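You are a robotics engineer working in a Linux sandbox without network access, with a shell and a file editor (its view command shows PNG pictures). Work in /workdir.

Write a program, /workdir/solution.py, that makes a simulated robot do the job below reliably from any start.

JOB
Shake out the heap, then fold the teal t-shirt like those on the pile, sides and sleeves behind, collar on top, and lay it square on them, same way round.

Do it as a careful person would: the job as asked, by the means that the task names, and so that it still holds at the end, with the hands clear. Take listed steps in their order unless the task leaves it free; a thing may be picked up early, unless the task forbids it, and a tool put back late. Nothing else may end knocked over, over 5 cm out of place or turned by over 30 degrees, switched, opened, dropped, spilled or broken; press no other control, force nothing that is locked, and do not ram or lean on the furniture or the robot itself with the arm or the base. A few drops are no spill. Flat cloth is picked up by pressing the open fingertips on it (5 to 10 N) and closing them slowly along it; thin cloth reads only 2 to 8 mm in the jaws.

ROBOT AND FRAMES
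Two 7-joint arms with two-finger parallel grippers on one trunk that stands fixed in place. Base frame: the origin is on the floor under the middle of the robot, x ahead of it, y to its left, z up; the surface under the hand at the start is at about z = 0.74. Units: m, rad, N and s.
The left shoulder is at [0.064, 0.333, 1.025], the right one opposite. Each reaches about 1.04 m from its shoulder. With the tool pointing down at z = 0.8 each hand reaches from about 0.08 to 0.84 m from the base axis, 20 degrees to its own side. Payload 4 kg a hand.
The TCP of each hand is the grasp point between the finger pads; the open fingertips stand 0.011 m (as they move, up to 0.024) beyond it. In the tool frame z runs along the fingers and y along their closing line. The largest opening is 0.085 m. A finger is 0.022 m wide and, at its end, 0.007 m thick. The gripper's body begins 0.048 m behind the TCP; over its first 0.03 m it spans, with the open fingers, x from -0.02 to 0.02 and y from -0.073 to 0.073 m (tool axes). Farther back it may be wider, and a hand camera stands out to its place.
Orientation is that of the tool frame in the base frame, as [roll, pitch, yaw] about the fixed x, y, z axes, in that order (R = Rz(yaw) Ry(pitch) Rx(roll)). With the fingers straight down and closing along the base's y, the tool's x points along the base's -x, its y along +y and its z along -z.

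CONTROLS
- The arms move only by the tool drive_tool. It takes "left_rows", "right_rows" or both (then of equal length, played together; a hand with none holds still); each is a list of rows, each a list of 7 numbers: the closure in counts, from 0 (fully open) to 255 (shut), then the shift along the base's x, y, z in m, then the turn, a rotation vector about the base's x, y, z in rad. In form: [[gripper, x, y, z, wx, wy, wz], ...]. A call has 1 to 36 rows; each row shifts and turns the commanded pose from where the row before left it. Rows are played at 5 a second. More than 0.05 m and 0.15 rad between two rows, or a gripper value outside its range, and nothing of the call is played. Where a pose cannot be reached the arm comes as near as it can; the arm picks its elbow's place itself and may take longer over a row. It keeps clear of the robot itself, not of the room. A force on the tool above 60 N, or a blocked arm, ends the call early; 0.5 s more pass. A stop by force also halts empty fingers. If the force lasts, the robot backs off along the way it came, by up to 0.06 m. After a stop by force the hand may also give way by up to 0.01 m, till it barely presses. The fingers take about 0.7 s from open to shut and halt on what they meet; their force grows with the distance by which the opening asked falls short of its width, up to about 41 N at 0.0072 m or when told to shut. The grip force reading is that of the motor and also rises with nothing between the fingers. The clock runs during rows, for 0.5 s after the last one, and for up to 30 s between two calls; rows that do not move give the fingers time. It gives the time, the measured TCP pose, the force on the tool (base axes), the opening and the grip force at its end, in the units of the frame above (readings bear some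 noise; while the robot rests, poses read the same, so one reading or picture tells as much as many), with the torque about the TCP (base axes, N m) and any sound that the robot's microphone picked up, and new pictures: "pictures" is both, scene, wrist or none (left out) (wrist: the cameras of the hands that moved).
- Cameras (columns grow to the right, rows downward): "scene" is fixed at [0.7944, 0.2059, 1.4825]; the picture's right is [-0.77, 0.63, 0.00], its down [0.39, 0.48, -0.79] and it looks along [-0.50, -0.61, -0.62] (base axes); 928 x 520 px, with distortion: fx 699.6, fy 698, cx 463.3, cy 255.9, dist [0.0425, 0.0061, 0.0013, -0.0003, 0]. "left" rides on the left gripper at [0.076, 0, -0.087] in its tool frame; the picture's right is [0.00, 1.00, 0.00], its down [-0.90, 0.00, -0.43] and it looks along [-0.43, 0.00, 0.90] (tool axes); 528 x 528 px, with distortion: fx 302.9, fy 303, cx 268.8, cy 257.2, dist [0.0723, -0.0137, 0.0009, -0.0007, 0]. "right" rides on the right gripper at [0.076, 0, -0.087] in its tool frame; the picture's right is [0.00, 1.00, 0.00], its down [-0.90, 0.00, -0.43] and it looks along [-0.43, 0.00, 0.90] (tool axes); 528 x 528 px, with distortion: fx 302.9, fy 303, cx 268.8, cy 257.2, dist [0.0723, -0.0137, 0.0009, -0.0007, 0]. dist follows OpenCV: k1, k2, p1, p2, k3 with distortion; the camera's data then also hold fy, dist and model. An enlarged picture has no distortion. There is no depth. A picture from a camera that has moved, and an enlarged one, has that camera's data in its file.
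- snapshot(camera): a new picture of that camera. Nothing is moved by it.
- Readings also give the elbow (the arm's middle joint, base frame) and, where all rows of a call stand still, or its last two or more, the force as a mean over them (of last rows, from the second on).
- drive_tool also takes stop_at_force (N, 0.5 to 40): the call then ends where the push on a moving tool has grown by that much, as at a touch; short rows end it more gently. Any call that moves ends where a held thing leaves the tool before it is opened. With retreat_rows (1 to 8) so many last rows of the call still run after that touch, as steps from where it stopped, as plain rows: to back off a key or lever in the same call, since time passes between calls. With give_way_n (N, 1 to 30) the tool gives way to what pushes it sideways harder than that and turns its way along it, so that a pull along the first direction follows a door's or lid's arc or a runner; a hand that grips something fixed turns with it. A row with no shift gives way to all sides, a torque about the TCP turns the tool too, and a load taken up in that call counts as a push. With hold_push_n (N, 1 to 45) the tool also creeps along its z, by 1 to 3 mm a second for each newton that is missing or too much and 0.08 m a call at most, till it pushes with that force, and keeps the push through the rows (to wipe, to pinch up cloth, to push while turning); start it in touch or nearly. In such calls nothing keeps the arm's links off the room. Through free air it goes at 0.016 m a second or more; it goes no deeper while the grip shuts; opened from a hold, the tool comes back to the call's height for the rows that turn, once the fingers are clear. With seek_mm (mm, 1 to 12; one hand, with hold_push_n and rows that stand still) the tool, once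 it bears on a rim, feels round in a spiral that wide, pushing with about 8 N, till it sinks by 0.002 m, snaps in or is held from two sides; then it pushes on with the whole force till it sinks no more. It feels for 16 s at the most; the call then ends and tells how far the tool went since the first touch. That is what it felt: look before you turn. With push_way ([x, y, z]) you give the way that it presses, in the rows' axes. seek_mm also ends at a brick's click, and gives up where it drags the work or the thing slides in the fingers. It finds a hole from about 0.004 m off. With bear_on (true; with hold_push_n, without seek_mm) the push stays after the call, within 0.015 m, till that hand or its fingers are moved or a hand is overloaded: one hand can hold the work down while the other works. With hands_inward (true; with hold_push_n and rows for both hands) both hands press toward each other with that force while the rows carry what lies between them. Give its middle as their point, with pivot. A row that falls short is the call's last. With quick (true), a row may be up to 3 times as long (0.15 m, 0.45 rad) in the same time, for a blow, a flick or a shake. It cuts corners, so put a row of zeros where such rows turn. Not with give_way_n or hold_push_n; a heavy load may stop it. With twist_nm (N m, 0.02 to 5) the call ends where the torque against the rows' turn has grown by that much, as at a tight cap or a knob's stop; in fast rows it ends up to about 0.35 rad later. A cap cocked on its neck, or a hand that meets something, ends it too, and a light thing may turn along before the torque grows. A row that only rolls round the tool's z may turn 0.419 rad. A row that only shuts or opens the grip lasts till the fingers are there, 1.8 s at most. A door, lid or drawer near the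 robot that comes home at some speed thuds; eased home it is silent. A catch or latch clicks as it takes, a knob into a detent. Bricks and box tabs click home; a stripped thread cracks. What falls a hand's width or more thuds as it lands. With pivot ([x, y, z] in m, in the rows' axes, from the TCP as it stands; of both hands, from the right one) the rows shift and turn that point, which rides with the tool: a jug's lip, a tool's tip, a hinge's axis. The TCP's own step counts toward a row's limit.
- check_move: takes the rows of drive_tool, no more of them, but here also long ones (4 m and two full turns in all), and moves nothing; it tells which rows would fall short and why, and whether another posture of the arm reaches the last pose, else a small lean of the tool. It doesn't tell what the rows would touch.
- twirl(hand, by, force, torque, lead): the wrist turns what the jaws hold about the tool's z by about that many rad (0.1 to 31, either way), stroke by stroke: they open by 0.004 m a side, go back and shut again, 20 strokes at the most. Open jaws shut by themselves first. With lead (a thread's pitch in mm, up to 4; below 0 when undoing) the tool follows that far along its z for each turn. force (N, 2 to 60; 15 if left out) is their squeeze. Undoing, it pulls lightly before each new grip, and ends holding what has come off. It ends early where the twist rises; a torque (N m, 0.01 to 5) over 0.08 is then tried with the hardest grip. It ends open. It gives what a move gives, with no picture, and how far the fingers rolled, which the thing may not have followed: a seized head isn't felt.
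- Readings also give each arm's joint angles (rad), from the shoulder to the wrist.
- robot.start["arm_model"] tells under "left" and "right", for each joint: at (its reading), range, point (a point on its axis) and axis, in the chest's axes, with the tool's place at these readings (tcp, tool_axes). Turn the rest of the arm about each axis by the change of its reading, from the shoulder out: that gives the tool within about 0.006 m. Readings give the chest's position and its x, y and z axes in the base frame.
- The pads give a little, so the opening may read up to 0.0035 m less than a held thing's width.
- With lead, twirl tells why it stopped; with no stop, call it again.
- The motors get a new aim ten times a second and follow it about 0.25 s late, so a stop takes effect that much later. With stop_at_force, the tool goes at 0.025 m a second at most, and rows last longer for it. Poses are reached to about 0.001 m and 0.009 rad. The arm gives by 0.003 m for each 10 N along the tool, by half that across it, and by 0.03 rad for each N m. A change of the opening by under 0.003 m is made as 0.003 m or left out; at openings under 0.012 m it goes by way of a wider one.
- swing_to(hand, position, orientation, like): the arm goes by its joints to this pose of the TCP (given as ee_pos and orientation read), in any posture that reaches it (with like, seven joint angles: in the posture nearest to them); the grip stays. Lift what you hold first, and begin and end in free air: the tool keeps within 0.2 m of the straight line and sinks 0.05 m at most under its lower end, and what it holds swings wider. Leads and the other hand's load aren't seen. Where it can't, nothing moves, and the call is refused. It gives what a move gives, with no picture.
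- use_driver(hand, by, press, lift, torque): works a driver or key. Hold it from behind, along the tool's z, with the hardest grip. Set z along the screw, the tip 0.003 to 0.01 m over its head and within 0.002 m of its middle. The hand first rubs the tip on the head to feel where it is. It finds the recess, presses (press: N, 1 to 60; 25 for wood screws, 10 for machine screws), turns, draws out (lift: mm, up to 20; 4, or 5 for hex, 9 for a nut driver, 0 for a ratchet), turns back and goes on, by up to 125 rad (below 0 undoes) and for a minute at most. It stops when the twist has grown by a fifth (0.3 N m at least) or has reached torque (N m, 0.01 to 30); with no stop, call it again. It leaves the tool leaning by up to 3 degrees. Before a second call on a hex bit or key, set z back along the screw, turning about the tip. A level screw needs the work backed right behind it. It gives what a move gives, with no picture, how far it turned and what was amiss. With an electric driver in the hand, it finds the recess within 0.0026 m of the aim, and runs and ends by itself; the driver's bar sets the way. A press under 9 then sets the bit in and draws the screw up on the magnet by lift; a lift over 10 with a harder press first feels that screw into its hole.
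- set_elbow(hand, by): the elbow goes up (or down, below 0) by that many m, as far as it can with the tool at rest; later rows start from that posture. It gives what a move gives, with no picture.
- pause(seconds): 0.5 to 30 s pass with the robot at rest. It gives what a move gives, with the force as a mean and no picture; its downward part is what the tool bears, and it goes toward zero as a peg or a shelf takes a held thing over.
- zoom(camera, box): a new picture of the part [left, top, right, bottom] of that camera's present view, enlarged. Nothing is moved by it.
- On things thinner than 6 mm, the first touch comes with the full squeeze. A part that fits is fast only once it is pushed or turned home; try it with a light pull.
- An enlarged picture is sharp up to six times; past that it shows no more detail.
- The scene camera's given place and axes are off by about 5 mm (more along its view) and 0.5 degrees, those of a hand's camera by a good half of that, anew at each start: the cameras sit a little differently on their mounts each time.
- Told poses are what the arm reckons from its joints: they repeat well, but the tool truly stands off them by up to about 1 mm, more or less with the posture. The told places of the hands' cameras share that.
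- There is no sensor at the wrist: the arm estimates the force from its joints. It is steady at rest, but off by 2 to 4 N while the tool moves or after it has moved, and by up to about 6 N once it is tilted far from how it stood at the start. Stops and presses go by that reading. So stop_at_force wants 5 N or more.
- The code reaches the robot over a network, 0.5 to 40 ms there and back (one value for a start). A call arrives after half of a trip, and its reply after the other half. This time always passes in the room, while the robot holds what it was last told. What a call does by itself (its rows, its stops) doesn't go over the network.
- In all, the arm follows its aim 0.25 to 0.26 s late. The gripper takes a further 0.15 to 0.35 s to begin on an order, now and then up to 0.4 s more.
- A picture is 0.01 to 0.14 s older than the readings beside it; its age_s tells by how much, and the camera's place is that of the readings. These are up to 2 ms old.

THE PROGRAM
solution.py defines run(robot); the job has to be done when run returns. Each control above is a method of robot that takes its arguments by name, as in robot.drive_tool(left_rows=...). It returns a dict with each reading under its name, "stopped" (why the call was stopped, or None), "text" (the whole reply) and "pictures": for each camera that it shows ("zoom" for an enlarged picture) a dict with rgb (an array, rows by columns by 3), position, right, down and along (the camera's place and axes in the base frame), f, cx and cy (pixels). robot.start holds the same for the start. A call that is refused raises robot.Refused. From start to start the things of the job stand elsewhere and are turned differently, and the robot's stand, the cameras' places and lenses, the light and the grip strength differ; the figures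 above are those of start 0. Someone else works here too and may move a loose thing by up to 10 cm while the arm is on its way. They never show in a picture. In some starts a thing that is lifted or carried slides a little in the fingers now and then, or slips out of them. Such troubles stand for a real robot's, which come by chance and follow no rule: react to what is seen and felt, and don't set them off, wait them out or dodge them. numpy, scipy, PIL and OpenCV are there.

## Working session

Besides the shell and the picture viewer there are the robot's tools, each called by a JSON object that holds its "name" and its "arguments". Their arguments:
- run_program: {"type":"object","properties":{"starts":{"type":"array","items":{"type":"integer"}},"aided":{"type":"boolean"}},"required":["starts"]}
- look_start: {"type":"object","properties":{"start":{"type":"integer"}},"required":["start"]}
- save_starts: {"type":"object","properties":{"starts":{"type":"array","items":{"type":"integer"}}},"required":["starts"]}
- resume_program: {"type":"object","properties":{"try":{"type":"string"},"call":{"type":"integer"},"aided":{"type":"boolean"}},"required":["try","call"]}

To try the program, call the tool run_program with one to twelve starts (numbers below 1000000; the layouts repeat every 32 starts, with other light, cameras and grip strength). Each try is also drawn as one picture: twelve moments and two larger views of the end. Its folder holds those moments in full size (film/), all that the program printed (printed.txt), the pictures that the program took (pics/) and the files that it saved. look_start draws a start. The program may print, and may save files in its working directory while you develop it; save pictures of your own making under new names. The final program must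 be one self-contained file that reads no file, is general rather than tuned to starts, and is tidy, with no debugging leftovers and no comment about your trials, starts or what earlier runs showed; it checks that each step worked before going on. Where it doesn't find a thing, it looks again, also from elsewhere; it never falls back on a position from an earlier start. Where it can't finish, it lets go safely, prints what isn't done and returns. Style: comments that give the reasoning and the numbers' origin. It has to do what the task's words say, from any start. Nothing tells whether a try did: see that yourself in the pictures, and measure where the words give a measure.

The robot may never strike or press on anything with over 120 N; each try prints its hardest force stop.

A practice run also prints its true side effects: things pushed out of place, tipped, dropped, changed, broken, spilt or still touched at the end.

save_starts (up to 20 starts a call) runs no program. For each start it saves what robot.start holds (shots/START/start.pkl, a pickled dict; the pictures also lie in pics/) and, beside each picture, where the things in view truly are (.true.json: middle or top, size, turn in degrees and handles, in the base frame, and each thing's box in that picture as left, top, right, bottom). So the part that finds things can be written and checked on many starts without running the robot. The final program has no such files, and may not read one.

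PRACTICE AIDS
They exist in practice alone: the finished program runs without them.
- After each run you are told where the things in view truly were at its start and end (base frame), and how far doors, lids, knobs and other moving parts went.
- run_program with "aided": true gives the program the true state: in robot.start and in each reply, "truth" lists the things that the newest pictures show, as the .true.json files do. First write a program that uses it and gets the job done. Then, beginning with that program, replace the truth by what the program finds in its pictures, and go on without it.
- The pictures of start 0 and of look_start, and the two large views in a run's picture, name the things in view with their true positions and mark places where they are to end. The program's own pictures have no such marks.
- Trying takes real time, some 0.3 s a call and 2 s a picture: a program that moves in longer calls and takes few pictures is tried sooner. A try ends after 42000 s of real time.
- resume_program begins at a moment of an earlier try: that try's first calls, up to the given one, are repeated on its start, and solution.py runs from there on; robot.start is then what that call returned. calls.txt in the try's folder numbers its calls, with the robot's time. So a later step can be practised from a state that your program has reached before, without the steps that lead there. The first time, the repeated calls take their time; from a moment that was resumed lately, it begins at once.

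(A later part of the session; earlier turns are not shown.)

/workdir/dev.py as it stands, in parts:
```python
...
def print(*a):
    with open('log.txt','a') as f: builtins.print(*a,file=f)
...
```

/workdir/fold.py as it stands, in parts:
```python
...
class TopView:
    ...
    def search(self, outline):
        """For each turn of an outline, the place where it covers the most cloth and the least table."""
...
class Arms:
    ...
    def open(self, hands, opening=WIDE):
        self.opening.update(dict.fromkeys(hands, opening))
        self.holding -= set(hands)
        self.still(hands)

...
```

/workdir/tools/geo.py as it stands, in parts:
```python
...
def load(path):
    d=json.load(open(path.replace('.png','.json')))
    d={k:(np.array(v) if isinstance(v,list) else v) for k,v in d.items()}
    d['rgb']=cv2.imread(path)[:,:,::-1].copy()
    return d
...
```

```bash
cd /workdir; for d in runs/012_*; do echo "== $d"; grep -h "pile \|SETBACK\|SHORT\|REFUSED\|Traceback\|^    >" $d/log.txt | cut -c1-230 | sort | uniq -c | sort -rn | head -8; python - <<E
import pickle,re,numpy as np
L=pickle.load(open('$d/log.pkl','rb')); T=open('$d/log.txt').read(); wall=float(re.search(r'wall (-[\d.]+) near',T)[1])
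e=[(r['right_elbow'][1]-wall,i) for i,(n,k,r,w) in enumerate(L,1) if r and 'right_elbow' in r]
f=[(max(np.linalg.norm(r[h+'_contact_force']) for h in('left','right')),i) for i,(n,k,r,w) in enumerate(L,1) if r and 'right_elbow' in r]
print('elbow-wall',np.round(sorted(e)[:3],3).tolist(),'F',np.round(sorted(f)[-2:],1).tolist())
E
done
```

```text
== runs/012_start1
      1 pile [0.377 0.047 1.229] wall -0.69 near 0.26
      1 #62 drive_tool[2] move<release<fold_onto_pile t=142.1 wall=282(+2) stop=None
      1 #61 drive_tool[1] still<open<release<fold_onto_pile t=141.2 wall=280(+2) stop=None
      1 #60 drive_tool[8] move<follow<fold_onto_pile t=140.0 wall=278(+4) stop=None
      1 #59 drive_tool[10] move<follow<fold_onto_pile t=137.6 wall=274(+7) stop=None
      1 #58 pause[0] fold_onto_pile t=134.2 wall=267(+2) stop=None
      1 #57 drive_tool[8] move<follow<fold_onto_pile t=133.1 wall=264(+5) stop=None
      1 #56 drive_tool[8] move<follow<fold_onto_pile t=130.2 wall=260(+5) stop=None
elbow-wall [[0.259, 47.0], [0.262, 36.0], [0.269, 25.0]] F [[4.7, 35.0], [5.3, 23.0]]
== runs/012_start10
      1 pile [ 0.477  0.3   -1.052] wall -0.4875 near 0.3069946665605754
      1 #62 drive_tool[2] move<release<fold_onto_pile t=146.0 wall=285(+2) stop=None
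      1 #61 drive_tool[1] still<open<release<fold_onto_pile t=145.1 wall=283(+4) stop=None
      1 #60 drive_tool[8] move<follow<fold_onto_pile t=143.0 wall=279(+5) stop=None
      1 #59 drive_tool[10] move<follow<fold_onto_pile t=140.0 wall=273(+6) stop=None
      1 #58 pause[0] fold_onto_pile t=136.6 wall=267(+3) stop=None
      1 #57 drive_tool[7] move<follow<fold_onto_pile t=135.6 wall=264(+4) stop=None
      1 #56 drive_tool[8] move<follow<fold_onto_pile t=133.7 wall=260(+5) stop=None
elbow-wall [[0.15, 39.0], [0.152, 28.0], [0.153, 26.0]] F [[3.7, 24.0], [4.2, 23.0]]
== runs/012_start11
      1 pile [0.366 0.19  6.029] wall -0.4825 near 0.26
      1 #62 drive_tool[2] move<release<fold_onto_pile t=134.0 wall=271(+3) stop=None
      1 #61 drive_tool[1] still<open<release<fold_onto_pile t=132.3 wall=269(+2) stop=None
      1 #60 drive_tool[8] move<follow<fold_onto_pile t=131.2 wall=267(+6) stop=None
      1 #59 drive_tool[10] move<follow<fold_onto_pile t=128.2 wall=261(+7) stop=None
      1 #58 pause[0] fold_onto_pile t=124.9 wall=254(+2) stop=None
      1 #57 drive_tool[7] move<follow<fold_onto_pile t=123.8 wall=252(+6) stop=None
      1 #56 drive_tool[8] move<follow<fold_onto_pile t=121.2 wall=246(+6) stop=None
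elbow-wall [[0.124, 25.0], [0.126, 36.0], [0.127, 15.0]] F [[6.3, 45.0], [7.2, 8.0]]
== runs/012_start12
      1 pile [ 0.411  0.163 -5.618] wall -0.5349999999999999 near 0.26
      1 #62 drive_tool[2] move<release<fold_onto_pile t=137.7 wall=269(+2) stop=None
      1 #61 drive_tool[1] still<open<release<fold_onto_pile t=136.7 wall=267(+3) stop=None
      1 #60 drive_tool[8] move<follow<fold_onto_pile t=134.6 wall=264(+6) stop=None
      1 #59 drive_tool[10] move<follow<fold_onto_pile t=131.8 wall=257(+8) stop=None
      1 #58 pause[0] fold_onto_pile t=129.1 wall=250(+2) stop=None
      1 #57 drive_tool[7] move<follow<fold_onto_pile t=128.1 wall=248(+4) stop=None
      1 #56 drive_tool[8] move<follow<fold_onto_pile t=125.4 wall=244(+6) stop=None
elbow-wall [[0.152, 36.0], [0.153, 25.0], [0.158, 47.0]] F [[3.7, 17.0], [5.1, 23.0]]
== runs/012_start16
      1 pile [ 0.423  0.192 -6.975] wall -0.4925 near 0.26
      1 #62 drive_tool[2] move<release<fold_onto_pile t=130.7 wall=280(+2) stop=None
      1 #61 drive_tool[1] still<open<release<fold_onto_pile t=129.8 wall=278(+4) stop=None
      1 #60 drive_tool[8] move<follow<fold_onto_pile t=127.6 wall=274(+7) stop=None
      1 #59 drive_tool[10] move<follow<fold_onto_pile t=124.7 wall=267(+5) stop=None
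      1 #58 pause[0] fold_onto_pile t=122.2 wall=262(+2) stop=None
      1 #57 drive_tool[7] move<follow<fold_onto_pile t=121.2 wall=261(+3) stop=None
      1 #56 drive_tool[8] move<follow<fold_onto_pile t=119.2 wall=258(+6) stop=None
elbow-wall [[0.129, 25.0], [0.13, 36.0], [0.134, 15.0]] F [[4.7, 24.0], [5.8, 23.0]]
== runs/012_start18
      1 pile [ 0.374  0.117 13.465] wall -0.59 near 0.26
      1 #62 drive_tool[2] move<release<fold_onto_pile t=140.4 wall=284(+3) stop=None
      1 #61 drive_tool[1] still<open<release<fold_onto_pile t=138.7 wall=281(+3) stop=None
      1 #60 drive_tool[8] move<follow<fold_onto_pile t=136.8 wall=278(+7) stop=None
      1 #59 drive_tool[10] move<follow<fold_onto_pile t=134.0 wall=271(+7) stop=None
      1 #58 pause[0] fold_onto_pile t=130.7 wall=263(+2) stop=None
      1 #57 drive_tool[8] move<follow<fold_onto_pile t=129.6 wall=261(+4) stop=None
      1 #56 drive_tool[8] move<follow<fold_onto_pile t=126.7 wall=257(+5) stop=None
elbow-wall [[0.185, 36.0], [0.195, 25.0], [0.196, 47.0]] F [[7.0, 35.0], [7.1, 23.0]]
== runs/012_start19
      1 pile [ 0.383  0.235 -7.862] wall -0.4825 near 0.26
      1 #62 drive_tool[2] move<release<fold_onto_pile t=137.3 wall=279(+2) stop=None
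      1 #61 drive_tool[1] still<open<release<fold_onto_pile t=136.4 wall=277(+3) stop=None
      1 #60 drive_tool[8] move<follow<fold_onto_pile t=135.3 wall=274(+7) stop=None
      1 #59 drive_tool[10] move<follow<fold_onto_pile t=132.2 wall=267(+7) stop=None
      1 #58 pause[0] fold_onto_pile t=128.9 wall=260(+3) stop=None
      1 #57 drive_tool[8] move<follow<fold_onto_pile t=127.9 wall=257(+5) stop=None
      1 #56 drive_tool[8] move<follow<fold_onto_pile t=125.0 wall=252(+5) stop=None
elbow-wall [[0.126, 25.0], [0.13, 36.0], [0.133, 33.0]] F [[4.2, 34.0], [5.5, 23.0]]
== runs/012_start2
      1 pile [ 0.42   0.148 11.191] wall -0.5375 near 0.26
      1 #62 drive_tool[2] move<release<fold_onto_pile t=138.3 wall=281(+2) stop=None
      1 #61 drive_tool[1] still<open<release<fold_onto_pile t=137.2 wall=279(+5) stop=None
      1 #60 drive_tool[8] move<follow<fold_onto_pile t=135.3 wall=274(+6) stop=None
      1 #59 drive_tool[10] move<follow<fold_onto_pile t=132.4 wall=268(+5) stop=None
      1 #58 pause[0] fold_onto_pile t=129.1 wall=263(+3) stop=None
      1 #57 drive_tool[7] move<follow<fold_onto_pile t=128.1 wall=260(+6) stop=None
      1 #56 drive_tool[8] move<follow<fold_onto_pile t=125.4 wall=254(+6) stop=None
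elbow-wall [[0.154, 36.0], [0.155, 25.0], [0.156, 47.0]] F [[3.9, 18.0], [7.0, 23.0]]
== runs/012_start20
      1 pile [ 0.457  0.211 -9.496] wall -0.49999999999999994 near 0.2871937276389661
      1 #62 drive_tool[2] move<release<fold_onto_pile t=131.2 wall=262(+3) stop=None
      1 #61 drive_tool[1] still<open<release<fold_onto_pile t=130.1 wall=259(+2) stop=None
      1 #60 drive_tool[8] move<follow<fold_onto_pile t=128.9 wall=257(+6) stop=None
      1 #59 drive_tool[10] move<follow<fold_onto_pile t=126.0 wall=250(+5) stop=None
      1 #58 pause[0] fold_onto_pile t=123.3 wall=245(+2) stop=None
      1 #57 drive_tool[7] move<follow<fold_onto_pile t=122.3 wall=243(+4) stop=None
      1 #56 drive_tool[8] move<follow<fold_onto_pile t=119.6 wall=239(+4) stop=None
elbow-wall [[0.132, 25.0], [0.141, 36.0], [0.142, 15.0]] F [[3.9, 59.0], [6.5, 23.0]]
== runs/012_start29
      1 pile [ 0.433  0.222 -0.408] wall -0.4875 near 0.2628580141134973
      1 #62 drive_tool[2] move<release<fold_onto_pile t=134.4 wall=266(+2) stop=None
      1 #61 drive_tool[1] still<open<release<fold_onto_pile t=133.4 wall=264(+3) stop=None
      1 #60 drive_tool[8] move<follow<fold_onto_pile t=131.6 wall=261(+5) stop=None
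      1 #59 drive_tool[10] move<follow<fold_onto_pile t=128.7 wall=256(+5) stop=None
      1 #58 pause[0] fold_onto_pile t=126.2 wall=251(+2) stop=None
      1 #57 drive_tool[7] move<follow<fold_onto_pile t=125.1 wall=249(+6) stop=None
      1 #56 drive_tool[8] move<follow<fold_onto_pile t=122.3 wall=244(+6) stop=None
elbow-wall [[0.126, 25.0], [0.132, 36.0], [0.132, 24.0]] F [[4.5, 9.0], [6.7, 23.0]]
== runs/012_start30
      1 pile [0.355 0.252 8.724] wall -0.485 near 0.26
      1 #62 drive_tool[2] move<release<fold_onto_pile t=135.9 wall=278(+3) stop=None
      1 #61 drive_tool[1] still<open<release<fold_onto_pile t=135.0 wall=275(+3) stop=None
      1 #60 drive_tool[8] move<follow<fold_onto_pile t=133.1 wall=272(+5) stop=None
      1 #59 drive_tool[10] move<follow<fold_onto_pile t=130.3 wall=267(+5) stop=None
      1 #58 pause[0] fold_onto_pile t=127.7 wall=261(+2) stop=None
      1 #57 drive_tool[8] move<follow<fold_onto_pile t=126.7 wall=259(+7) stop=None
      1 #56 drive_tool[8] move<follow<fold_onto_pile t=123.4 wall=252(+6) stop=None
elbow-wall [[0.135, 25.0], [0.137, 34.0], [0.139, 33.0]] F [[4.7, 60.0], [4.8, 23.0]]
== runs/012_start31
      1 pile [ 0.375  0.31  -7.948] wall -0.49 near 0.26
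      1 #62 drive_tool[2] move<release<fold_onto_pile t=138.8 wall=278(+2) stop=None
      1 #61 drive_tool[1] still<open<release<fold_onto_pile t=137.8 wall=275(+4) stop=None
      1 #60 drive_tool[8] move<follow<fold_onto_pile t=135.9 wall=272(+7) stop=None
      1 #59 drive_tool[10] move<follow<fold_onto_pile t=133.0 wall=265(+7) stop=None
      1 #58 pause[0] fold_onto_pile t=129.8 wall=257(+1) stop=None
      1 #57 drive_tool[8] move<follow<fold_onto_pile t=128.8 wall=256(+6) stop=None
      1 #56 drive_tool[8] move<follow<fold_onto_pile t=125.9 wall=250(+4) stop=None
elbow-wall [[0.146, 39.0], [0.152, 28.0], [0.152, 37.0]] F [[3.9, 53.0], [4.0, 23.0]]
```

```bash
cd /workdir; grep -H "SETBACK\|SHORT\|REFUSED\|Traceback\|^    >" runs/012_*/log.txt | cut -c1-250 | head -20; grep -h "stop=" runs/012_*/log.txt | grep -v "stop=None" | head; python - <<'E'
import pickle,numpy as np,glob,json
for d in sorted(glob.glob('runs/012_*')):
    L=pickle.load(open(d+'/log.pkl','rb'))
    print(d[5:], [ (i,np.round(r[k['hand']+'_joint angles'],1).tolist()) for i,(n,k,r,w) in enumerate(L,1) if n=='swing_to' and i<4])
E
(cd sim; timeout 550 python tryit.py film=1 10 19 2>&1 | tail -30)
```

```text
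012_start1 [(2, [0.3, 0.2, 0.1, 0.9, -0.0, 1.7, -0.3]), (3, [0.2, 0.3, -0.0, 0.8, -0.0, 1.9, -0.2])]
012_start10 [(2, [0.3, 0.2, 0.1, 0.9, -0.0, 1.8, -0.3]), (3, [0.2, 0.3, 0.0, 0.8, -0.0, 1.9, -0.2])]
012_start11 [(2, [0.3, 0.2, 0.1, 0.9, -0.0, 1.8, -0.3]), (3, [0.1, 0.3, -0.0, 0.8, 0.0, 1.8, -0.2])]
012_start12 [(2, [0.4, 0.2, 0.1, 0.9, -0.0, 1.8, -0.3]), (3, [0.1, 0.3, -0.0, 0.8, 0.0, 1.9, -0.2])]
012_start16 [(2, [0.3, 0.2, 0.1, 0.9, -0.0, 1.7, -0.3]), (3, [0.2, 0.3, -0.0, 0.8, 0.0, 1.9, -0.2])]
012_start18 [(2, [0.3, 0.2, 0.0, 0.9, -0.0, 1.8, -0.3]), (3, [0.2, 0.3, 0.0, 0.8, -0.0, 1.9, -0.2])]
012_start19 [(2, [0.3, 0.2, 0.0, 0.9, -0.0, 1.8, -0.3]), (3, [0.1, 0.3, -0.0, 0.8, 0.0, 1.9, -0.2])]
012_start2 [(2, [0.3, 0.2, 0.1, 0.9, -0.0, 1.7, -0.3]), (3, [0.1, 0.3, -0.1, 0.8, 0.0, 1.9, -0.2])]
012_start20 [(2, [0.3, 0.2, 0.1, 0.9, -0.0, 1.8, -0.3]), (3, [0.2, 0.3, 0.0, 0.7, -0.0, 1.9, -0.2])]
012_start29 [(2, [0.3, 0.2, 0.1, 0.9, -0.0, 1.8, -0.3]), (3, [0.2, 0.3, 0.0, 0.8, -0.0, 1.9, -0.2])]
012_start30 [(2, [0.3, 0.2, 0.0, 0.9, -0.0, 1.7, -0.3]), (3, [0.1, 0.3, -0.0, 0.8, 0.0, 1.9, -0.2])]
012_start31 [(2, [0.3, 0.2, 0.1, 0.9, -0.0, 1.8, -0.3]), (3, [0.1, 0.3, -0.1, 0.8, 0.0, 1.9, -0.2])]
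tip 0.236 behind
  trail calls 208-217 t=332 cpu=260 l[0.21 0.03]±0.02 r[-0.3   0.48]±0.01
tip 0.291 behind
  trail calls 219-228 t=349 cpu=277 l[0.22 0.03]±0.01 r[-0.3   0.48]±0.01
setback: no corner of the shirt was caught
shirt at [ 8.63000e-01 -2.60000e-02 -1.78086e+02], outline 0.15, body 0.25, print []
tip 0.511 behind
  trail calls 254-263 t=400 cpu=313 l[0.21 0.02]±0.02 r[-0.25  0.51]±0.01
tip 0.274 behind
  trail calls 265-274 t=417 cpu=328 l[0.21 0.02]±0.02 r[-0.27  0.5 ]±0.04
tip 0.262 behind
  trail calls 276-287 t=437 cpu=344 l[0.2  0.05]±0.02 r[-0.27  0.5 ]±0.04
tip 0.228 behind
  trail calls 289-298 t=455 cpu=359 l[0.2  0.05]±0.02 r[-0.3   0.44]±0.02
tip 0.262 behind
  trail calls 300-309 t=472 cpu=375 l[0.2  0.04]±0.02 r[-0.3   0.44]±0.02
setback: no corner of the shirt was caught
shirt at [ 1.034 -0.806 20.   ], outline 0.00, body 0.00, print []
tip 0.370 behind
  trail calls 337-346 t=525 cpu=412 l[0.19 0.02]±0.04 r[-0.18  0.53]±0.03
tip 0.200 behind
  trail calls 348-360 t=547 cpu=437 l[0.19 0.02]±0.04 r[-0.19  0.53]±0.03
tip 0.185 behind
  trail calls 362-373 t=567 cpu=459 l[0.19 0.02]±0.02 r[-0.19  0.53]±0.03
tip 0.177 behind
  trail calls 375-386 t=587 cpu=485 l[0.19 0.02]±0.02 r[-0.27  0.48]±0.09
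  trail calls 388-393 t=599 cpu=504 r[-0.27  0.48]±0.09
setback: the tip lies too close to the hand that holds the shirt
not done: the shirt could not be folded onto the pile
111: left joint step =0.46; 266: left joint step =0.45
```

```bash
cd /workdir/sim; cat tryit.py; for n in 10 19; do echo == $n; head -30 /tmp/fake$n/log.txt | cut -c1-200; done
```

```text
# usage: tryit.py [key=value ...] starts...
import sys; sys.path.insert(0,'/workdir')
from fake import *
import fold, traceback, io, contextlib, time
from multiprocessing import Pool
O=dict(mu=.6,mus=.45,c=.024,layers=1,slip=0,seed=0,init='loose',steps=5,size=200,per=7); O.update({k:(v if k=='init' else eval(v)) for k,v in(a.split('=') for a in sys.argv[1:] if '=' in a)})
for k in O:
    if k.isupper(): setattr(fold,k,O[k])
def held(w): return ' '.join(f"{n[0]}{w.c.U[H.held].mean(0).round(2)}±{w.c.U[H.held].std(0).max():.2f}" for n,H in w.H.items() if len(H.held))
def job(n):
    out=f'/tmp/fake{n}'; os.makedirs(out,exist_ok=True); open(out+'/warn.txt','w'); L=O['layers']
    f=Fake(n,True,out,O['seed'],O['slip'],c=O['c'],mu=O['mu'],mus=O['mus'],layers=L,h=.0115 if L==1 else .013); w=f.w; rng=np.random.default_rng(n+O['seed'])
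    if O['init']=='heap': f.begin(np.load(f'/workdir/sim/heap{L}_{(n+O["seed"])%(6 if L==1 else 2)}.npy')@rz(rng.uniform(0,6)).T+[f.heap[0],max(f.heap[1],w.wall+.2),0])
    elif O['init']=='loose': w.place(.6,w.wall+.36,rng.uniform(-.2,.2),rng.choice([-1,1])); w.c.X[:,1]=np.maximum(w.c.X[:,1],w.wall+.003); w.go(1.); f.begin()
    else: w.place(max(.26,w.pile[0]-.17)+.27,max(w.wall,w.pile[1]-.7)+.345,-np.radians(77),1 if O['init']=='up' else -1); w.go(1.); f.begin()
    buf=open(out+'/log.txt','w+',1); fold.MOST_STEPS=O['steps']
    class J(fold.Job): pass
    def wrap(name,kind):
        def g(self,*a,**k):
            n0=f.n
            try: return getattr(fold.Job,name)(self,*a,**k)
            finally: print(f'  {name} calls {n0+1}-{f.n} t={w.t:.0f} cpu={time.process_time():.0f} {held(w)}'); w.shot(kind,f'{n} {name}')
        setattr(J,name,g)
    for name,kind in dict(grasp='side',trail='top',lay='top',take_sleeve='top',fold_across='top',fold_onto_pile='top').items(): wrap(name,kind)
    if O['init']=='loose':
        def grasp(self):
            J.grasp=fold.Job.grasp; self.arms.pinch({'right':self.arms.facing('right',w.at(rng.uniform(-.08,.08),.48)[:2],.74)},.06)
        J.grasp=grasp
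    f.filming=len(sys.argv)>1 and O.get('film',0)
    with contextlib.redirect_stdout(buf):
        os.chdir(out); open('log.txt','a'); import logbot; logbot.log=lambda *a:print(*a,file=open(out+'/calls.txt','a')); open(out+'/calls.txt','w')
        try: J(logbot.Logged(f,1e9,False)).run()
        except Exception: traceback.print_exc(file=buf)
    X=(w.c.X[:,:3]-[*w.pile[:2],.783])@rz(w.pile[2]); w.shot('top',str(n))
    print(f'== {n} W{w.wall:.2f} pile {w.pile.round(2)} t={w.t:.0f} box',X.min(0).round(3),X.max(0).round(3)); buf.seek(0); print(buf.read()+'; '.join(x[5:] for x in f.warn if 'left q2' not in x),flush=True)
    pickle.dump(w.film,open(out+'/film.pkl','wb')); return w.film
if __name__=='__main__':
    with Pool(2) as p: R=p.map(job,[int(a) for a in sys.argv[1:] if '=' not in a],1)
    z=O['size']; sheet([cv2.resize(i,(z,z),interpolation=cv2.INTER_AREA) for r in R for i in r+[0*r[0]]*(-len(r)%O['per'])],per=O['per'])
== 10
shirt at [ 0.66  -0.122 10.594], outline 0.87, body 1.00, print []
tip 0.285 behind
  trail calls 10-19 t=32 cpu=16 l[0.08 0.02]±0.16 r[0.05 0.48]±0.01
tip 0.210 behind
  trail calls 21-30 t=49 cpu=31 l[0.08 0.02]±0.16 r[-0.02  0.6 ]±0.03
tip 0.183 behind
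  trail calls 32-47 t=73 cpu=53 l[-0.04  0.01]±0.11 r[-0.02  0.6 ]±0.03
tip 0.224 behind
  trail calls 49-58 t=91 cpu=69 l[-0.04  0.01]±0.11 r[-0.06  0.59]±0.08
tip 0.210 behind
  trail calls 60-81 t=123 cpu=94 l[-0.19  0.03]±0.00 r[-0.06  0.59]±0.08
setback: no corner of the shirt was caught
shirt at [  0.902  -0.176 -38.083], outline 0.31, body 0.55, print []
tip 0.407 behind
  trail calls 109-118 t=176 cpu=126 l[0.08 0.01]±0.12 r[-0.05  0.58]±0.06
tip 0.224 behind
  trail calls 120-131 t=196 cpu=147 l[0.08 0.01]±0.12 r[-0.05  0.58]±0.10
  trail calls 133-138 t=207 cpu=162 r[-0.05  0.58]±0.10
setback: the tip lies too close to the hand that holds the shirt
shirt at [  0.114  -0.826 -90.   ], outline 0.00, body 0.00, print []
  trail calls 164-169 t=251 cpu=215 r[-0.2   0.21]±0.03
setback: the tip lies too close to the hand that holds the shirt
shirt at [ 0.114 -0.766 50.   ], outline 0.00, body 0.00, print []
  trail calls 196-201 t=296 cpu=350 r[-0.13  0.43]±0.05
setback: the shirt is not in view
== 19
shirt at [ 0.66  -0.131 -1.672], outline 0.88, body 1.00, print []
tip 0.319 behind
  trail calls 10-19 t=32 cpu=15 l[0.17 0.01]±0.02 r[-0.03  0.48]±0.01
tip 0.247 behind
  trail calls 21-30 t=49 cpu=30 l[0.17 0.01]±0.02 r[-0.28  0.5 ]±0.04
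tip 0.190 behind
  trail calls 32-53 t=81 cpu=51 l[0.31 0.46]±0.01 r[-0.28  0.5 ]±0.04
tip 0.261 behind
  trail calls 55-64 t=98 cpu=66 l[0.31 0.46]±0.01 r[-0.2   0.01]±0.01
tip 0.312 behind
  trail calls 66-81 t=123 cpu=84 l[0.11 0.6 ]±0.06 r[-0.2   0.01]±0.01
setback: no corner of the shirt was caught
shirt at [   0.781   -0.144 -125.014], outline 0.23, body 0.48, print []
tip 0.514 behind
  trail calls 98-108 t=165 cpu=114 l[0.3  0.45]±0.02 r[-0.21  0.03]±0.00
tip 0.284 behind
  trail calls 110-119 t=182 cpu=129 l[0.3  0.45]±0.02 r[-0.21  0.03]±0.01
tip 0.252 behind
  trail calls 121-136 t=207 cpu=150 l[0.13 0.56]±0.08 r[-0.21  0.03]±0.01
tip 0.249 behind
  trail calls 138-147 t=224 cpu=166 l[0.13 0.56]±0.08 r[-0.19  0.02]±0.01
tip 0.321 behind
  trail calls 149-158 t=241 cpu=181 l[0.16 0.58]±0.03 r[-0.19  0.02]±0.01
setback: no corner of the shirt was caught
shirt at [ 8.37000e-01 -1.05000e-01  1.31584e+02], outline 0.17, body 0.58, print []
tip 0.451 behind
  trail calls 175-184 t=280 cpu=210 l[0.21 0.03]±0.01 r[-0.2   0.56]±0.03
tip 0.304 behind
  trail calls 186-195 t=298 cpu=226 l[0.21 0.03]±0.01 r[-0.24  0.53]±0.01
tip 0.223 behind
```

```bash
cd /workdir/sim; cat fake.py; cat world.py; wc -l cloth.py
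```

```text
from world import *
from kin import Arm
class Refused(Exception): pass
WALL=[-0.6,-0.703,-0.54,-0.537,-0.585,-0.6,-0.545,-0.535,-0.597,-0.5,-0.497,-0.49,-0.535,-0.497,-0.6,-0.587,-0.502,-0.492,-0.6,-0.49,-0.495,-0.603,-0.593,-0.49,-0.5,-0.487,-0.54,-0.5,-0.54,-0.5,-0.492,-0.482]
NEAR=[min((.195,.243,.295),key=lambda e:abs(e-x-.005)) for x in[.22,.19,.245,.19,.20,.22,.21,.24,.20,.20,.29,.19,.24,.235,.21,.20,.24,.22,.19,.22,.27,.19,.20,.2,.25,.2,.25,.2,.22,.265,.2,.2]]
def seg(a,b,r):
    n=max(2,int(np.linalg.norm(b-a)/.025)); return np.c_[np.linspace(a,b,n),np.full(n,r)]
def spheres(A,q,w):
    p,R,P,_=A.fk(q,True); t=lambda *v:p+R@v
    L={'upper':seg(P[1],P[3],.05),'fore':seg(P[3],P[5],.045),'wrist':seg(P[5],t(0,0,-.1),.043),
       'cam':np.array([[*t(.082,0,-.1),.03],[*t(.058,.03,-.155),.02],[*t(.058,-.03,-.155),.02]]),
       'hand':np.array([[*t(0,g*(.031+w*.26),-.063),.02] for g in(-1,1)]),'tip':np.array([[*t(0,g*(w/2+.003),tipz(w)-.008-k),.008] for g in(-1,1) for k in(0,.025)])}
    L['base']=seg(P[1]*[1,1,0]+[0,0,.76],P[1],.05); return L
class Fake:
    Refused=Refused
    def __init__(s,n,cloth=True,out='.',seed=0,slip=0,state=None,**k):
        st=pickle.load(open(f'/workdir/shots/{n%32}/start.pkl','rb')); s.rng=np.random.default_rng(seed+n); s.out=out; s.cloth=cloth; s.slip=slip
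        T=[t for c in('left','right','scene') for t in json.load(open(f'/workdir/shots/{n%32}/pics/000_{c}.true.json'))['things']]
        f=[t for t in T if t['name'].startswith('folded') and t['centre'][2]>.77]; pile=(*f[0]['centre'][:2],np.radians(f[0]['yaw']+90)) if f else(NEAR[n%32]+.23,WALL[n%32]+.76,.05)
        s.w=w=World(WALL[n%32],NEAR[n%32],pile,**k); s.A={h:Arm(st,h) for h in w.H}; s.q={h:np.array(state[h+'_joint angles']) if state else s.A[h].at.copy() for h in w.H}; s.n=0; s.warn=[]; s.worst={}; s.k=0
        s.cam={}; s.cmd={}; s.F={h:0. for h in w.H}; s.lag={}; s.gq={h:[] for h in w.H}
        for h,H in w.H.items():
            H.p,H.R=s.A[h].fk(s.q[h]); s.cmd[h]=(H.p.copy(),H.R.copy()); s.lag[h]=[s.cmd[h]]*2; c=st['pictures'][h]; p0,R0=s.A[h].fk(s.A[h].at)
            s.cam[h]=(dict(c,rgb=None),R0.T@(c['position']-p0),{a:R0.T@c[a] for a in('right','down','along')},s.rng.normal(0,.0017,3),Rot.from_rotvec(s.rng.normal(0,.003,3)).as_matrix())
        s.scene=dict(st['pictures']['scene'],rgb=None); w.arms=s.arm_boxes; s.heap=[t for t in T if t['name']=='teal t-shirt'][0]['centre']
        s.st0=st
    def begin(s,X=None):
        if X is not None: c=s.w.c; c.X[:,:3]=X; c.Ve[:]=0; c.m=-1
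        s.start=dict(s.reply(['left','right','scene']),arm_model=s.st0['arm_model']); return s
    def arm_boxes(s):
        L=[]
        for h,A in s.A.items():
            p,R,P,_=A.fk(s.q[h],True)
            for a,b in((P[1]*[1,1,0]+[0,0,.74],P[1]),(P[1],P[3]),(P[3],P[5]),(P[5],p-.145*R[:,2])):
                z=(b-a)/np.linalg.norm(b-a); x=np.cross(z,[.1,.9,.2]); x/=np.linalg.norm(x); L.append(((a+b)/2,np.stack([x,np.cross(z,x),z],1),[.035,.035,np.linalg.norm(b-a)/2],(235,235,235)))
        return L
    def picture(s,n):
        if n=='scene': c=dict(s.scene); c['rgb']=render.draw(c,928,520,s.w,s.w.boxes())
        else:
            c,p,ax,dp,dR=s.cam[n]; H=s.w.H[n]; c=dict(c,position=H.p+H.R@p,**{a:H.R@v for a,v in ax.items()})
            c['rgb']=render.draw(dict(c,position=H.p+H.R@(p+dp),**{a:H.R@dR@v for a,v in ax.items()}),528,528,s.w,s.w.boxes())
        return c
    def reply(s,pics=(),stop=None):
        r={'time':round(s.w.t,1),'text':'','stopped':stop,'chest position':[0,0,1.0247],'chest axes':np.eye(3).tolist(),'pictures':{n:s.picture(n) for n in pics}}
        for h,H in s.w.H.items():
            r.update({h+'_ee_pos':H.p.round(4).tolist(),h+'_orientation':Rot.from_matrix(H.R).as_euler('xyz').tolist(),h+'_joint angles':s.q[h].round(3).tolist(),
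                      h+'_width':(H.read if H.shut else round(H.w,4)),h+'_contact_force':[0,0,round(s.F[h],1)],h+'_elbow':s.A[h].fk(s.q[h],True)[2][3].tolist()})
        if getattr(s,'aided',0): r['truth']=[dict(name='teal t-shirt',own_corners=[s.w.at(*p).round(3).tolist() for p in((-.23,0),(.23,0),(.347,.47),(-.347,.47))],neck=s.w.at(0,.606).round(3).tolist(),lies_open=0,top_z=0,centre=s.w.c.X[:,:3].mean(0).tolist())]
        return r
    def note(s,t):
        k,_,v=t.partition('='); v=float(v.split()[0]) if v else 0; big=any(w in k for w in('step','reach','long')); s.worst=getattr(s,'worst',{})
        if k not in s.worst or (v>s.worst[k][0])==big: s.worst[k]=(v,s.n)
        t=f'call {s.n}: {t}'
        if not any(x.split('=')[0]==t.split('=')[0] for x in s.warn): s.warn.append(t); open(s.out+'/warn.txt','a').write(t+'\n')
    def check(s):
        w=s.w; S={h:spheres(s.A[h],s.q[h],w.H[h].w) for h in s.A}
        for h,L in S.items():
            if s.q[h][1]<-0.35 and s.n>3: s.note(f'{h} q2 ={s.q[h][1]:.2f}')
            e=L['upper'][-1,1]-w.wall
            if e<.115: s.note(f'{h} elbow wall ={e:.3f}')
            for k,b in L.items():
                if k=='base': continue
                sup=np.array([w.support(x) for x in b])
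                for nm,d,lim in(('wall',b[:,1]-w.wall,.012),('back',w.back-b[:,0],.012),('table',b[:,2]-sup+(k=='tip'),.003),('pole',np.hypot(b[:,0]-.05,b[:,1])-.025,.02)):
                    if (d-b[:,3]).min()<lim: s.note(f'{h} {k} {nm} ={(d-b[:,3]).min():.3f}')
        for k,a in S['left'].items():
            for j,b in S['right'].items():
                d=(np.linalg.norm(a[:,None,:3]-b[:,:3],axis=2)-a[:,3:]-b[:,3]).min()
                if d<.025: s.note(f'left {k} right {j} ={d:.3f}')
    def solve(s,h,p,R):
        q,e=s.A[h].ik(p,R,s.q[h]); dq=abs(q-s.q[h]).max(); s.q[h]=q
        if dq>.45: s.note(f'{h} joint step ={dq:.2f}')
        if e>.002: s.note(f'{h} unreachable ={e:.3f} at {p.round(2)}'); return s.A[h].fk(q)
        return p,R
    def run(s,T,to,limit=60,push=None):
        w=s.w; N=max(1,round(T/.01)); A=dict(s.cmd); rv={h:Rot.from_matrix(t[1]@A[h][1].T).as_rotvec() for h,t in to.items()}
        for k in range(1,N+1):
            P={}
            for h,H in w.H.items():
                if h in to: s.cmd[h]=(A[h][0]+(to[h][0]-A[h][0])*k/N,Rot.from_rotvec(rv[h]*k/N).as_matrix()@A[h][1] if abs(rv[h]).max()>1e-9 else A[h][1])
                x=s.cmd[h]
                for j in(0,1): y=s.lag[h][j]; x=s.lag[h][j]=(y[0]+(x[0]-y[0])*.12,y[1]+(x[1]-y[1])*.12)
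                u,_,v=np.linalg.svd(x[1]); p,R=x[0].copy(),u@v; tips=[p+R@[0,g*H.w/2,tipz(H.w)] for g in(-1,1)]
                pen=max(w.support(t)+.002-t[2]+.011*abs(R[2,0]) for t in tips); s.F[h]=max(pen,0)*3300; p[2]+=max(pen,0); P[h]=(p,R)
                if push and h in push[0] and (H.aim>=H.w or s.F[h]>push[1]):
                    d=np.array([0,0,np.clip((s.F[h]-push[1])*.002,-.016,.03)*.01]); A[h]=(A[h][0]+d,A[h][1]); s.cmd[h]=(s.cmd[h][0]+d,s.cmd[h][1]); s.lag[h]=[(a+d,b) for a,b in s.lag[h]]; s.crept[h]=s.crept[h]+d
                    if h in to: to[h]=(to[h][0]+d,to[h][1])
                while s.gq[h] and s.gq[h][0][0]<=w.t: H.aim=s.gq[h].pop(0)[1]
            if s.cloth: w.tick(P)
            else:
                w.t+=.01
                for h,H in w.H.items(): H.p,H.R=P[h]; H.w+=np.clip(H.aim-H.w,-.001,.001); H.shut=H.w<.001; H.read=.0048
            if limit<20 and len(to)==2 and all(len(H.held) for H in w.H.values()):
                a,b=(H.held for H in w.H.values()); X=w.c.X[:,:3]; U=w.c.U
                if (np.linalg.norm(X[a][:,None]-X[b],axis=2)/np.linalg.norm(U[a][:,None]-U[b],axis=2).clip(.05)).max()>1.025: s.F['left']=99
            if max(s.F.values())>limit:
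                for h,H in w.H.items(): s.cmd[h]=(H.p-[0,0,min(s.F[h],4)/3300],H.R); s.lag[h]=[s.cmd[h]]*2
                return True
    def done(s,pics,stop=None):
        if s.cloth and getattr(s,'filming',0): s.w.shot('side' if max(H.p[2]*(len(H.held)>0) for H in s.w.H.values())>1.0 else 'top',f'#{s.n}')
        return s.reply(pics,stop)
    def drive_tool(s,left_rows=None,right_rows=None,pictures='none',quick=False,stop_at_force=None,hold_push_n=None,push_way=None):
        s.n+=1; rows={h:np.array(r,float) for h,r in(('left',left_rows),('right',right_rows)) if r is not None}; m=3 if quick else 1; n=len(next(iter(rows.values()))); stop=None; w=s.w
        for r in rows.values():
            if len(r)!=n or not 1<=n<=36 or np.linalg.norm(r[:,1:4],axis=1).max()>.05*m or np.linalg.norm(r[:,4:],axis=1).max()>.42*m or r[:,0].min()<0 or r[:,0].max()>255 or not np.isfinite(r).all(): raise ValueError('bad rows')
        push=hold_push_n and(list(rows),hold_push_n); aim={h:s.cmd[h] for h in rows}; s.crept={h:np.zeros(3) for h in rows}; t0=w.t; had={h:len(H.held) for h,H in w.H.items()}
        for i in range(n):
            to={}; T=.2
            for h,r in rows.items():
                aim[h]=(aim[h][0]+r[i,1:4],Rot.from_rotvec(r[i,4:]).as_matrix()@aim[h][1]); to[h]=s.solve(h,aim[h][0]+s.crept[h],aim[h][1]); g=.085*(1-r[i,0]/255); H=w.H[h]
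                last=s.gq[h][-1][1] if s.gq[h] else H.aim
                if abs(g-last)>1e-4:
                    s.gq[h].append((w.t+.25,g))
                    if not any(x[i,1:].any() for x in rows.values()): T=max(T,.45+abs(g-H.w)/.1)
                if stop_at_force: T=max(T,np.linalg.norm(r[i,1:4])/.025)
            s.check()
            if s.run(T,to,stop_at_force or 60,push):
                stop='the force on the tool changed by as much as was asked' if stop_at_force else 'the force on the tool passed its limit at 60 N'
                if not stop_at_force: s.note('60 N stop')
                break
            for h,H in w.H.items():
                if len(H.held) and H.p[2]>.85 and s.rng.random()<s.slip: H.held=H.held[:0]; H.read=0.; stop=f'stopped in row {i} ({h} hand): the held thing left the tool'; s.note('slip')
            if stop: break
        s.run(.5,{},push=push)
        for h in rows: s.q[h]=s.A[h].ik(*s.cmd[h],s.q[h])[0]
        if w.t-t0>3.1 and s.n>3: s.note(f'long call ={w.t-t0:.1f}')
        return s.done({'none':[],'scene':['scene'],'wrist':list(rows),'both':list(rows)+['scene']}[pictures],stop)
    def swing_to(s,hand,position,orientation,like=None):
        s.n+=1; q0=s.q[hand]; q,e=s.A[hand].ik(np.array(position),Rot.from_euler('xyz',orientation).as_matrix(),q0 if like is None else like,200)
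        if e>.003: s.note('swing refused'); raise Refused('no posture')
        for k in range(1,13): s.q[hand]=q0+(q-q0)*k/12; s.check(); s.run(.2,{hand:s.A[hand].fk(s.q[hand])})
        s.run(.5,{}); return s.done([])
    def pause(s,seconds): s.n+=1; s.run(seconds,{}); return s.done([])
    def snapshot(s,camera): s.n+=1; return s.reply([camera])
if __name__=='__main__':
    for run,n in(('008_start11',11),('008_start24',24),('007_start20',20)):
        f=Fake(n,False,'/tmp'); L=pickle.load(open(f'/workdir/runs/{run}/log.pkl','rb'))
        for i,(name,k,r) in enumerate(L):
            k=dict(k); k.pop('pictures',0); getattr(f,name)(**k)
            print(i+1,*[f"{np.round(r[h+'_joint angles'],2)[[0,1,2,4]]} {f.q[h][[0,1,2,4]].round(2)} |" for h in f.q],r['time'])
            for h in f.q: f.q[h]=np.array(r[h+'_joint angles']); f.cmd[h]=f.A[h].fk(f.q[h]); f.lag[h]=[f.cmd[h]]*2
        print(*f.warn,sep='\n')
import sys,os,json,pickle; sys.path[:0]=['/workdir/sim','/workdir/tools']
import numpy as np, cv2
from scipy.spatial.transform import Rotation as Rot
from cloth import *; import render
def rz(a): return Rot.from_euler('z',a).as_matrix()
def tipz(w): return 0.011+0.013*(1-(w/0.085)**2)
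class Hand:
    def __init__(s,p):
        s.p=np.array(p,float); s.R=np.diag([1.,-1,-1]); s.w=0.085; s.aim=0.085; s.held=np.zeros(0,int); s.loc=None; s.drag=None; s.read=0.; s.shut=False
def folded(U):
    u,v=U.T.copy(); z=np.zeros(len(u)); m=abs(u)>.14; u[m]=np.sign(u[m])*(.28-abs(u[m])); z[m]-=.005
    m=v<.255; v[m]=.51-v[m]; z[m]=-.015-z[m]; return np.c_[v-.438,-u,z]
class World:
    def __init__(s,wall=-0.6,near=0.22,pile=(0.44,0.13,0.),**k):
        s.c=Cloth(**k); s.wall,s.near,s.back=wall,near,near+0.8; s.pile=np.array(pile,float); s.c.lo=[-9,wall+.002,.7415]; s.c.hi=[s.back-.002,9,9]
        s.H={'left':Hand([.4,.4,1.6]),'right':Hand([.4,-.4,1.6])}; s.t=0; s.calm=0; s.film=[]; s.arms=lambda:[]; s.one_layer=False
    def support(s,p):
        l=rz(-s.pile[2])[:2,:2]@(p[:2]-s.pile[:2]); return 0.783 if abs(l[0])<.18 and abs(l[1])<.143 else 0.74
    def meshes(s):
        c=s.c; X=folded(c.U)@rz(s.pile[2]).T+[*s.pile[:2],0.783]; T=c.T[c.tl>0]
        return [(c.X[:,:3],c.U,c.T,c.tl),(X,c.U,T,np.ones(len(T)))]
    def boxes(s):
        R=rz(s.pile[2]); L=[(np.r_[s.pile[:2],.743]+R@[.005,-.008,0],R,[.185,.15,.003],(215,170,120)),(np.r_[s.pile[:2],.756]+R@[-.012,-.006,0],R,[.165,.14,.011],render.TEAL)]
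        L.append((np.array([.62,s.pile[1]+.43,.78]),rz(.5),[.08,.08,.04],(235,190,50)))
        for h in s.H.values():
            for g in(-1,1):
                L.append((h.p+h.R@[0,g*(h.w/2+.0035),tipz(h.w)-.02],h.R,[.011,.0035,.02],(50,50,50))); L.append((h.p+h.R@[0,g*(h.w/2+.016),tipz(h.w)-.062],h.R,[.014,.012,.024],(40,40,40)))
            L.append((h.p+h.R@[0,0,-.105],h.R,[.03,.04,.04],(35,35,35)))
        return L+s.arms()
    def colliders(s,vel):
        B=[box(np.r_[s.pile[:2],.74],rz(s.pile[2]),[.168,.131,.033],.013,s.c.mus),box([.62,s.pile[1]+.43,.76],np.eye(3),[.02,.02,.001],.09)]
        for n,h in s.H.items():
            for g in(-1,1):
                tz=tipz(h.w); gap=(h.p+h.R[:,2]*tz)[2]-s.support(h.p); bare=h.drag is not None and not len(h.drag[(g+1)//2][0]); tz-=-0.003 if bare else max(0,0.014-gap)+0.003
                B.append(box(h.p+h.R@[0,g*(max(h.w,.008)/2+.005),tz-.03],h.R,[.009,.0025,.03],.0045,.4,vel[n]))
            B.append(box(h.p+h.R@[0,0,-.14],h.R,[.015,.025,.075],.02,.3,vel[n]))
        return np.array(B)
    def attach(s,n,idx):
        h=s.H[n]; h.held=np.array(idx,int); h.loc=(s.c.X[h.held,:3]-h.p)@h.R; h.shut=True; h.w=h.aim=0.008
    def fingers(s,h,dt):
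        c=s.c; L=(c.X[:,:3]-h.p)@h.R; tz=tipz(h.w)
        if h.aim>h.w+1e-4 and (not h.shut or h.aim>0.012):
            h.w=min(h.aim,h.w+0.12*dt); h.held=np.zeros(0,int); h.shut=False; h.drag=None
        elif h.aim<h.w-1e-4 and not h.shut:
            if h.drag is None:
                h.drag=[]
                for g in(-1,1):
                    tip=h.p+h.R@[0,g*(h.w/2+.003),tz]; d=c.X[:,:3]-tip; a=h.R[:,1]*[1,1,0]; a/=np.linalg.norm(a)+1e-9
                    m=(abs(d@a)<.003+c.h*.45)&(abs(d@[-a[1],a[0],0])<.009+c.h*.4)&(abs(d[:,2])<.03)&(tip[2]-s.support(tip)<.009)
                    h.drag.append((np.where(m)[0],-g*a))
            mid=(abs(L[:,0])<.011+c.h*.3)&(abs(L[:,1])<h.w/2+.001)&(L[:,2]<tz+.004)&(L[:,2]>-.05); c.Ve[mid&(c.W>0),2]+=np.where(c.X[mid&(c.W>0),2]-s.support(h.p)<.012,0.15,0)*any(len(i) for i,_ in h.drag)
            h.w=max(h.aim,h.w-0.1*dt); m=(abs(L[:,0])<.011+c.h*.3)&(abs(L[:,1])<max(h.w/2,.004)+.002)&(L[:,2]<tz+.001)&(L[:,2]>-.04)
            if h.aim<.006 and h.w<=min(0.008+0.0004*m.sum()/c.layers,0.03):
                h.shut=True; h.drag=None
                if m.sum()>=2: h.held=np.where(m)[0]; h.loc=L[m]; h.read=float(np.clip(np.ceil(m.sum()/c.layers/5)*0.0024,0.0024,0.02))
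                else: h.read=0.
        else: h.drag=None
    def tick(s,poses,dt=0.01):
        c=s.c; vel={n:(poses[n][0]-h.p)/dt if n in poses else np.zeros(3) for n,h in s.H.items()}; s.t+=dt
        awake=s.calm<0.6
        for n,h in s.H.items():
            mv=n in poses and (abs(vel[n]).max()>1e-4 or abs(poses[n][1]-h.R).max()>1e-5)
            if (mv or (abs(h.aim-h.w)>1e-4 and not(h.shut and h.aim<.012))) and (len(h.held) or (abs(c.X[:,:3]-(h.p-.03*h.R[:,2]))<.075).all(1).any()): awake=True; s.calm=min(s.calm,0.3 if not len(h.held) else 0)
        if awake: B=s.colliders(vel)
        c.W[:]=1
        for n,h in s.H.items():
            if n in poses: h.p,h.R=poses[n]
            if abs(h.aim-h.w)>1e-4: s.fingers(h,dt)
            else: h.drag=None
            if len(h.held): c.W[h.held]=0; c.Ve[h.held,:3]=(h.p+h.loc@h.R.T-c.X[h.held,:3])/dt
            for i,a in h.drag or[]: c.W[i]=0; c.Ve[i,:3]=a*0.05
        if awake: c.step(dt,B); s.calm=s.calm+dt if c.M[0]<0.006 else 0
    def view(s,kind='top',n=330,txt=''):
        cam={'top':render.lookat([.58,s.wall+.48,4.7],[.58,s.wall+.48,.74],n*3.96/1.05,n,n,(1,0,0)),'side':render.lookat([1.9,s.wall-.7,1.9],[.55,s.wall+.4,1.0],n*1.75,n,n),
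             'back':render.lookat([-1.2,s.wall+.9,1.9],[.55,s.wall+.4,1.0],n*1.75,n,n)}[kind]
        im=render.draw(cam,n,n,s,s.boxes(),False); cv2.putText(im,f'{s.t:.0f} {txt}',(3,12),0,.42,(255,40,40),1); return im
    def shot(s,kind='top',txt=''): s.film.append(s.view(kind,txt=txt))
    def save(s,path='/workdir/v/a.png',per=6): sheet(s.film,path,per)
    # idealised helpers for physics studies
    def place(s,x,y,yaw,face=1):
        c=s.c; c.X[:,:3]=np.c_[c.U[:,1]-.31,-c.U[:,0]*face,.7418+(c.side*face+c.layers-1)*c.th/2]@rz(yaw).T+[x,y,0]; c.Ve[:]=0; c.m=-1; s.calm=0
        c.X[:,2]+=np.array([s.support(p)>.75 for p in c.X]).any()*.048
    def at(s,u,v): return s.c.X[s.c.idx(u,v),:3].copy()
    def go(s,T=None,v=0.25,**to):
        """to: hand=(pos, R or None)"""
        to={n:(t if isinstance(t,tuple) else(t,None)) for n,t in to.items()}; A={n:(s.H[n].p.copy(),s.H[n].R.copy()) for n in to}
        if T is None: T=max([np.linalg.norm(t[0]-A[n][0])/v for n,t in to.items()]+[.1])
        N=max(1,round(T/.01)); rv={n:np.zeros(3) if t[1] is None else Rot.from_matrix(t[1]@A[n][1].T).as_rotvec() for n,t in to.items()}
        for k in range(1,N+1): s.tick({n:(A[n][0]+(np.array(t[0])-A[n][0])*k/N,Rot.from_rotvec(rv[n]*k/N).as_matrix()@A[n][1]) for n,t in to.items()})
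    def pinch(s,w=0.05,**to):
        """to: hand=(xy, closing azimuth in deg)"""
        for n,(p,a) in to.items(): h=s.H[n]; h.w=h.aim=w; h.shut=False; h.held=np.zeros(0,int); h.R=down(a); h.p=np.r_[p[:2],max(.8,s.c.X[np.linalg.norm(s.c.X[:,:2]-p[:2],axis=1)<.05,2].max(initial=0)+.03)]
        s.go(**{n:np.r_[s.H[n].p[:2],s.support(s.H[n].p)+tipz(w)+.002] for n in to})
        for n in to: s.H[n].aim=0
        for k in range(int(w/.001)+3): s.tick({n:(np.r_[s.H[n].p[:2],s.support(s.H[n].p)+tipz(s.H[n].w)+.002],s.H[n].R) for n in to})
    def free(s,*names,w=0.04):
        for n in names: s.H[n].aim=w
        s.go(.4); s.go(**{n:s.H[n].p+[0,0,.1] for n in names})
        for n in names: s.H[n].p=np.array([0,0,9.])
        s.go(.4)
def down(a): return rz(np.radians(a-90))@np.diag([1.,-1,-1])
def sheet(L,path='/workdir/v/a.png',per=6):
    L=list(L)+[0*L[0]]*(-len(L)%per); cv2.imwrite(path,np.vstack([np.hstack(L[i:i+per]) for i in range(0,len(L),per)])[:,:,::-1])
144 cloth.py
```

```bash
cd /workdir/sim; timeout 550 python tryit.py steps=3 c=.024 mu=.9 mus=.7 size=225 per=7 10 19 2>&1 | tail -60 | cut -c1-200
```

```text
== 10 W-0.50 pile [0.52 0.26 0.05] t=175 box [-0.187 -0.147 -0.006] [0.176 0.143 0.031]
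shirt at [ 0.66  -0.122 10.61 ], outline 0.84, body 1.00, print []
tip 0.282 behind
  trail calls 10-31 t=46 cpu=20 l[0.2  0.03]±0.00 r[0.05 0.48]±0.01
tip 0.346 behind
  trail calls 33-42 t=63 cpu=36 l[0.2  0.03]±0.00 r[-0.25  0.52]±0.02
  lay calls 43-47 t=73 cpu=45 l[0.2  0.03]±0.00 r[-0.25  0.52]±0.02
sleeve fits [[0.72, 1.0], [0.0, -1.0]]
  take_sleeve calls 48-68 t=98 cpu=59 l[0.2  0.03]±0.00 r[0.29 0.46]±0.01
  lay calls 69-74 t=110 cpu=68 l[0.2  0.03]±0.00 r[0.29 0.46]±0.01
halved at [  0.538  -0.128 -76.718], outline 0.54, hem 1.00, print [[ 0.539 -0.151]]
shirt at [  0.54   -0.129 -77.396], outline 0.62, body 0.98, print [[ 0.539 -0.151]]
face up True, near sleeve 0.99, near True, far True
  fold_across calls 82-93 t=140 cpu=82 
halved at [ 4.8900e-01 -1.1000e-02 -2.1071e+01], outline 0.55, hem 0.00, print [[ 0.484 -0.023]]
  fold_onto_pile calls 99-111 t=168 cpu=101 
```

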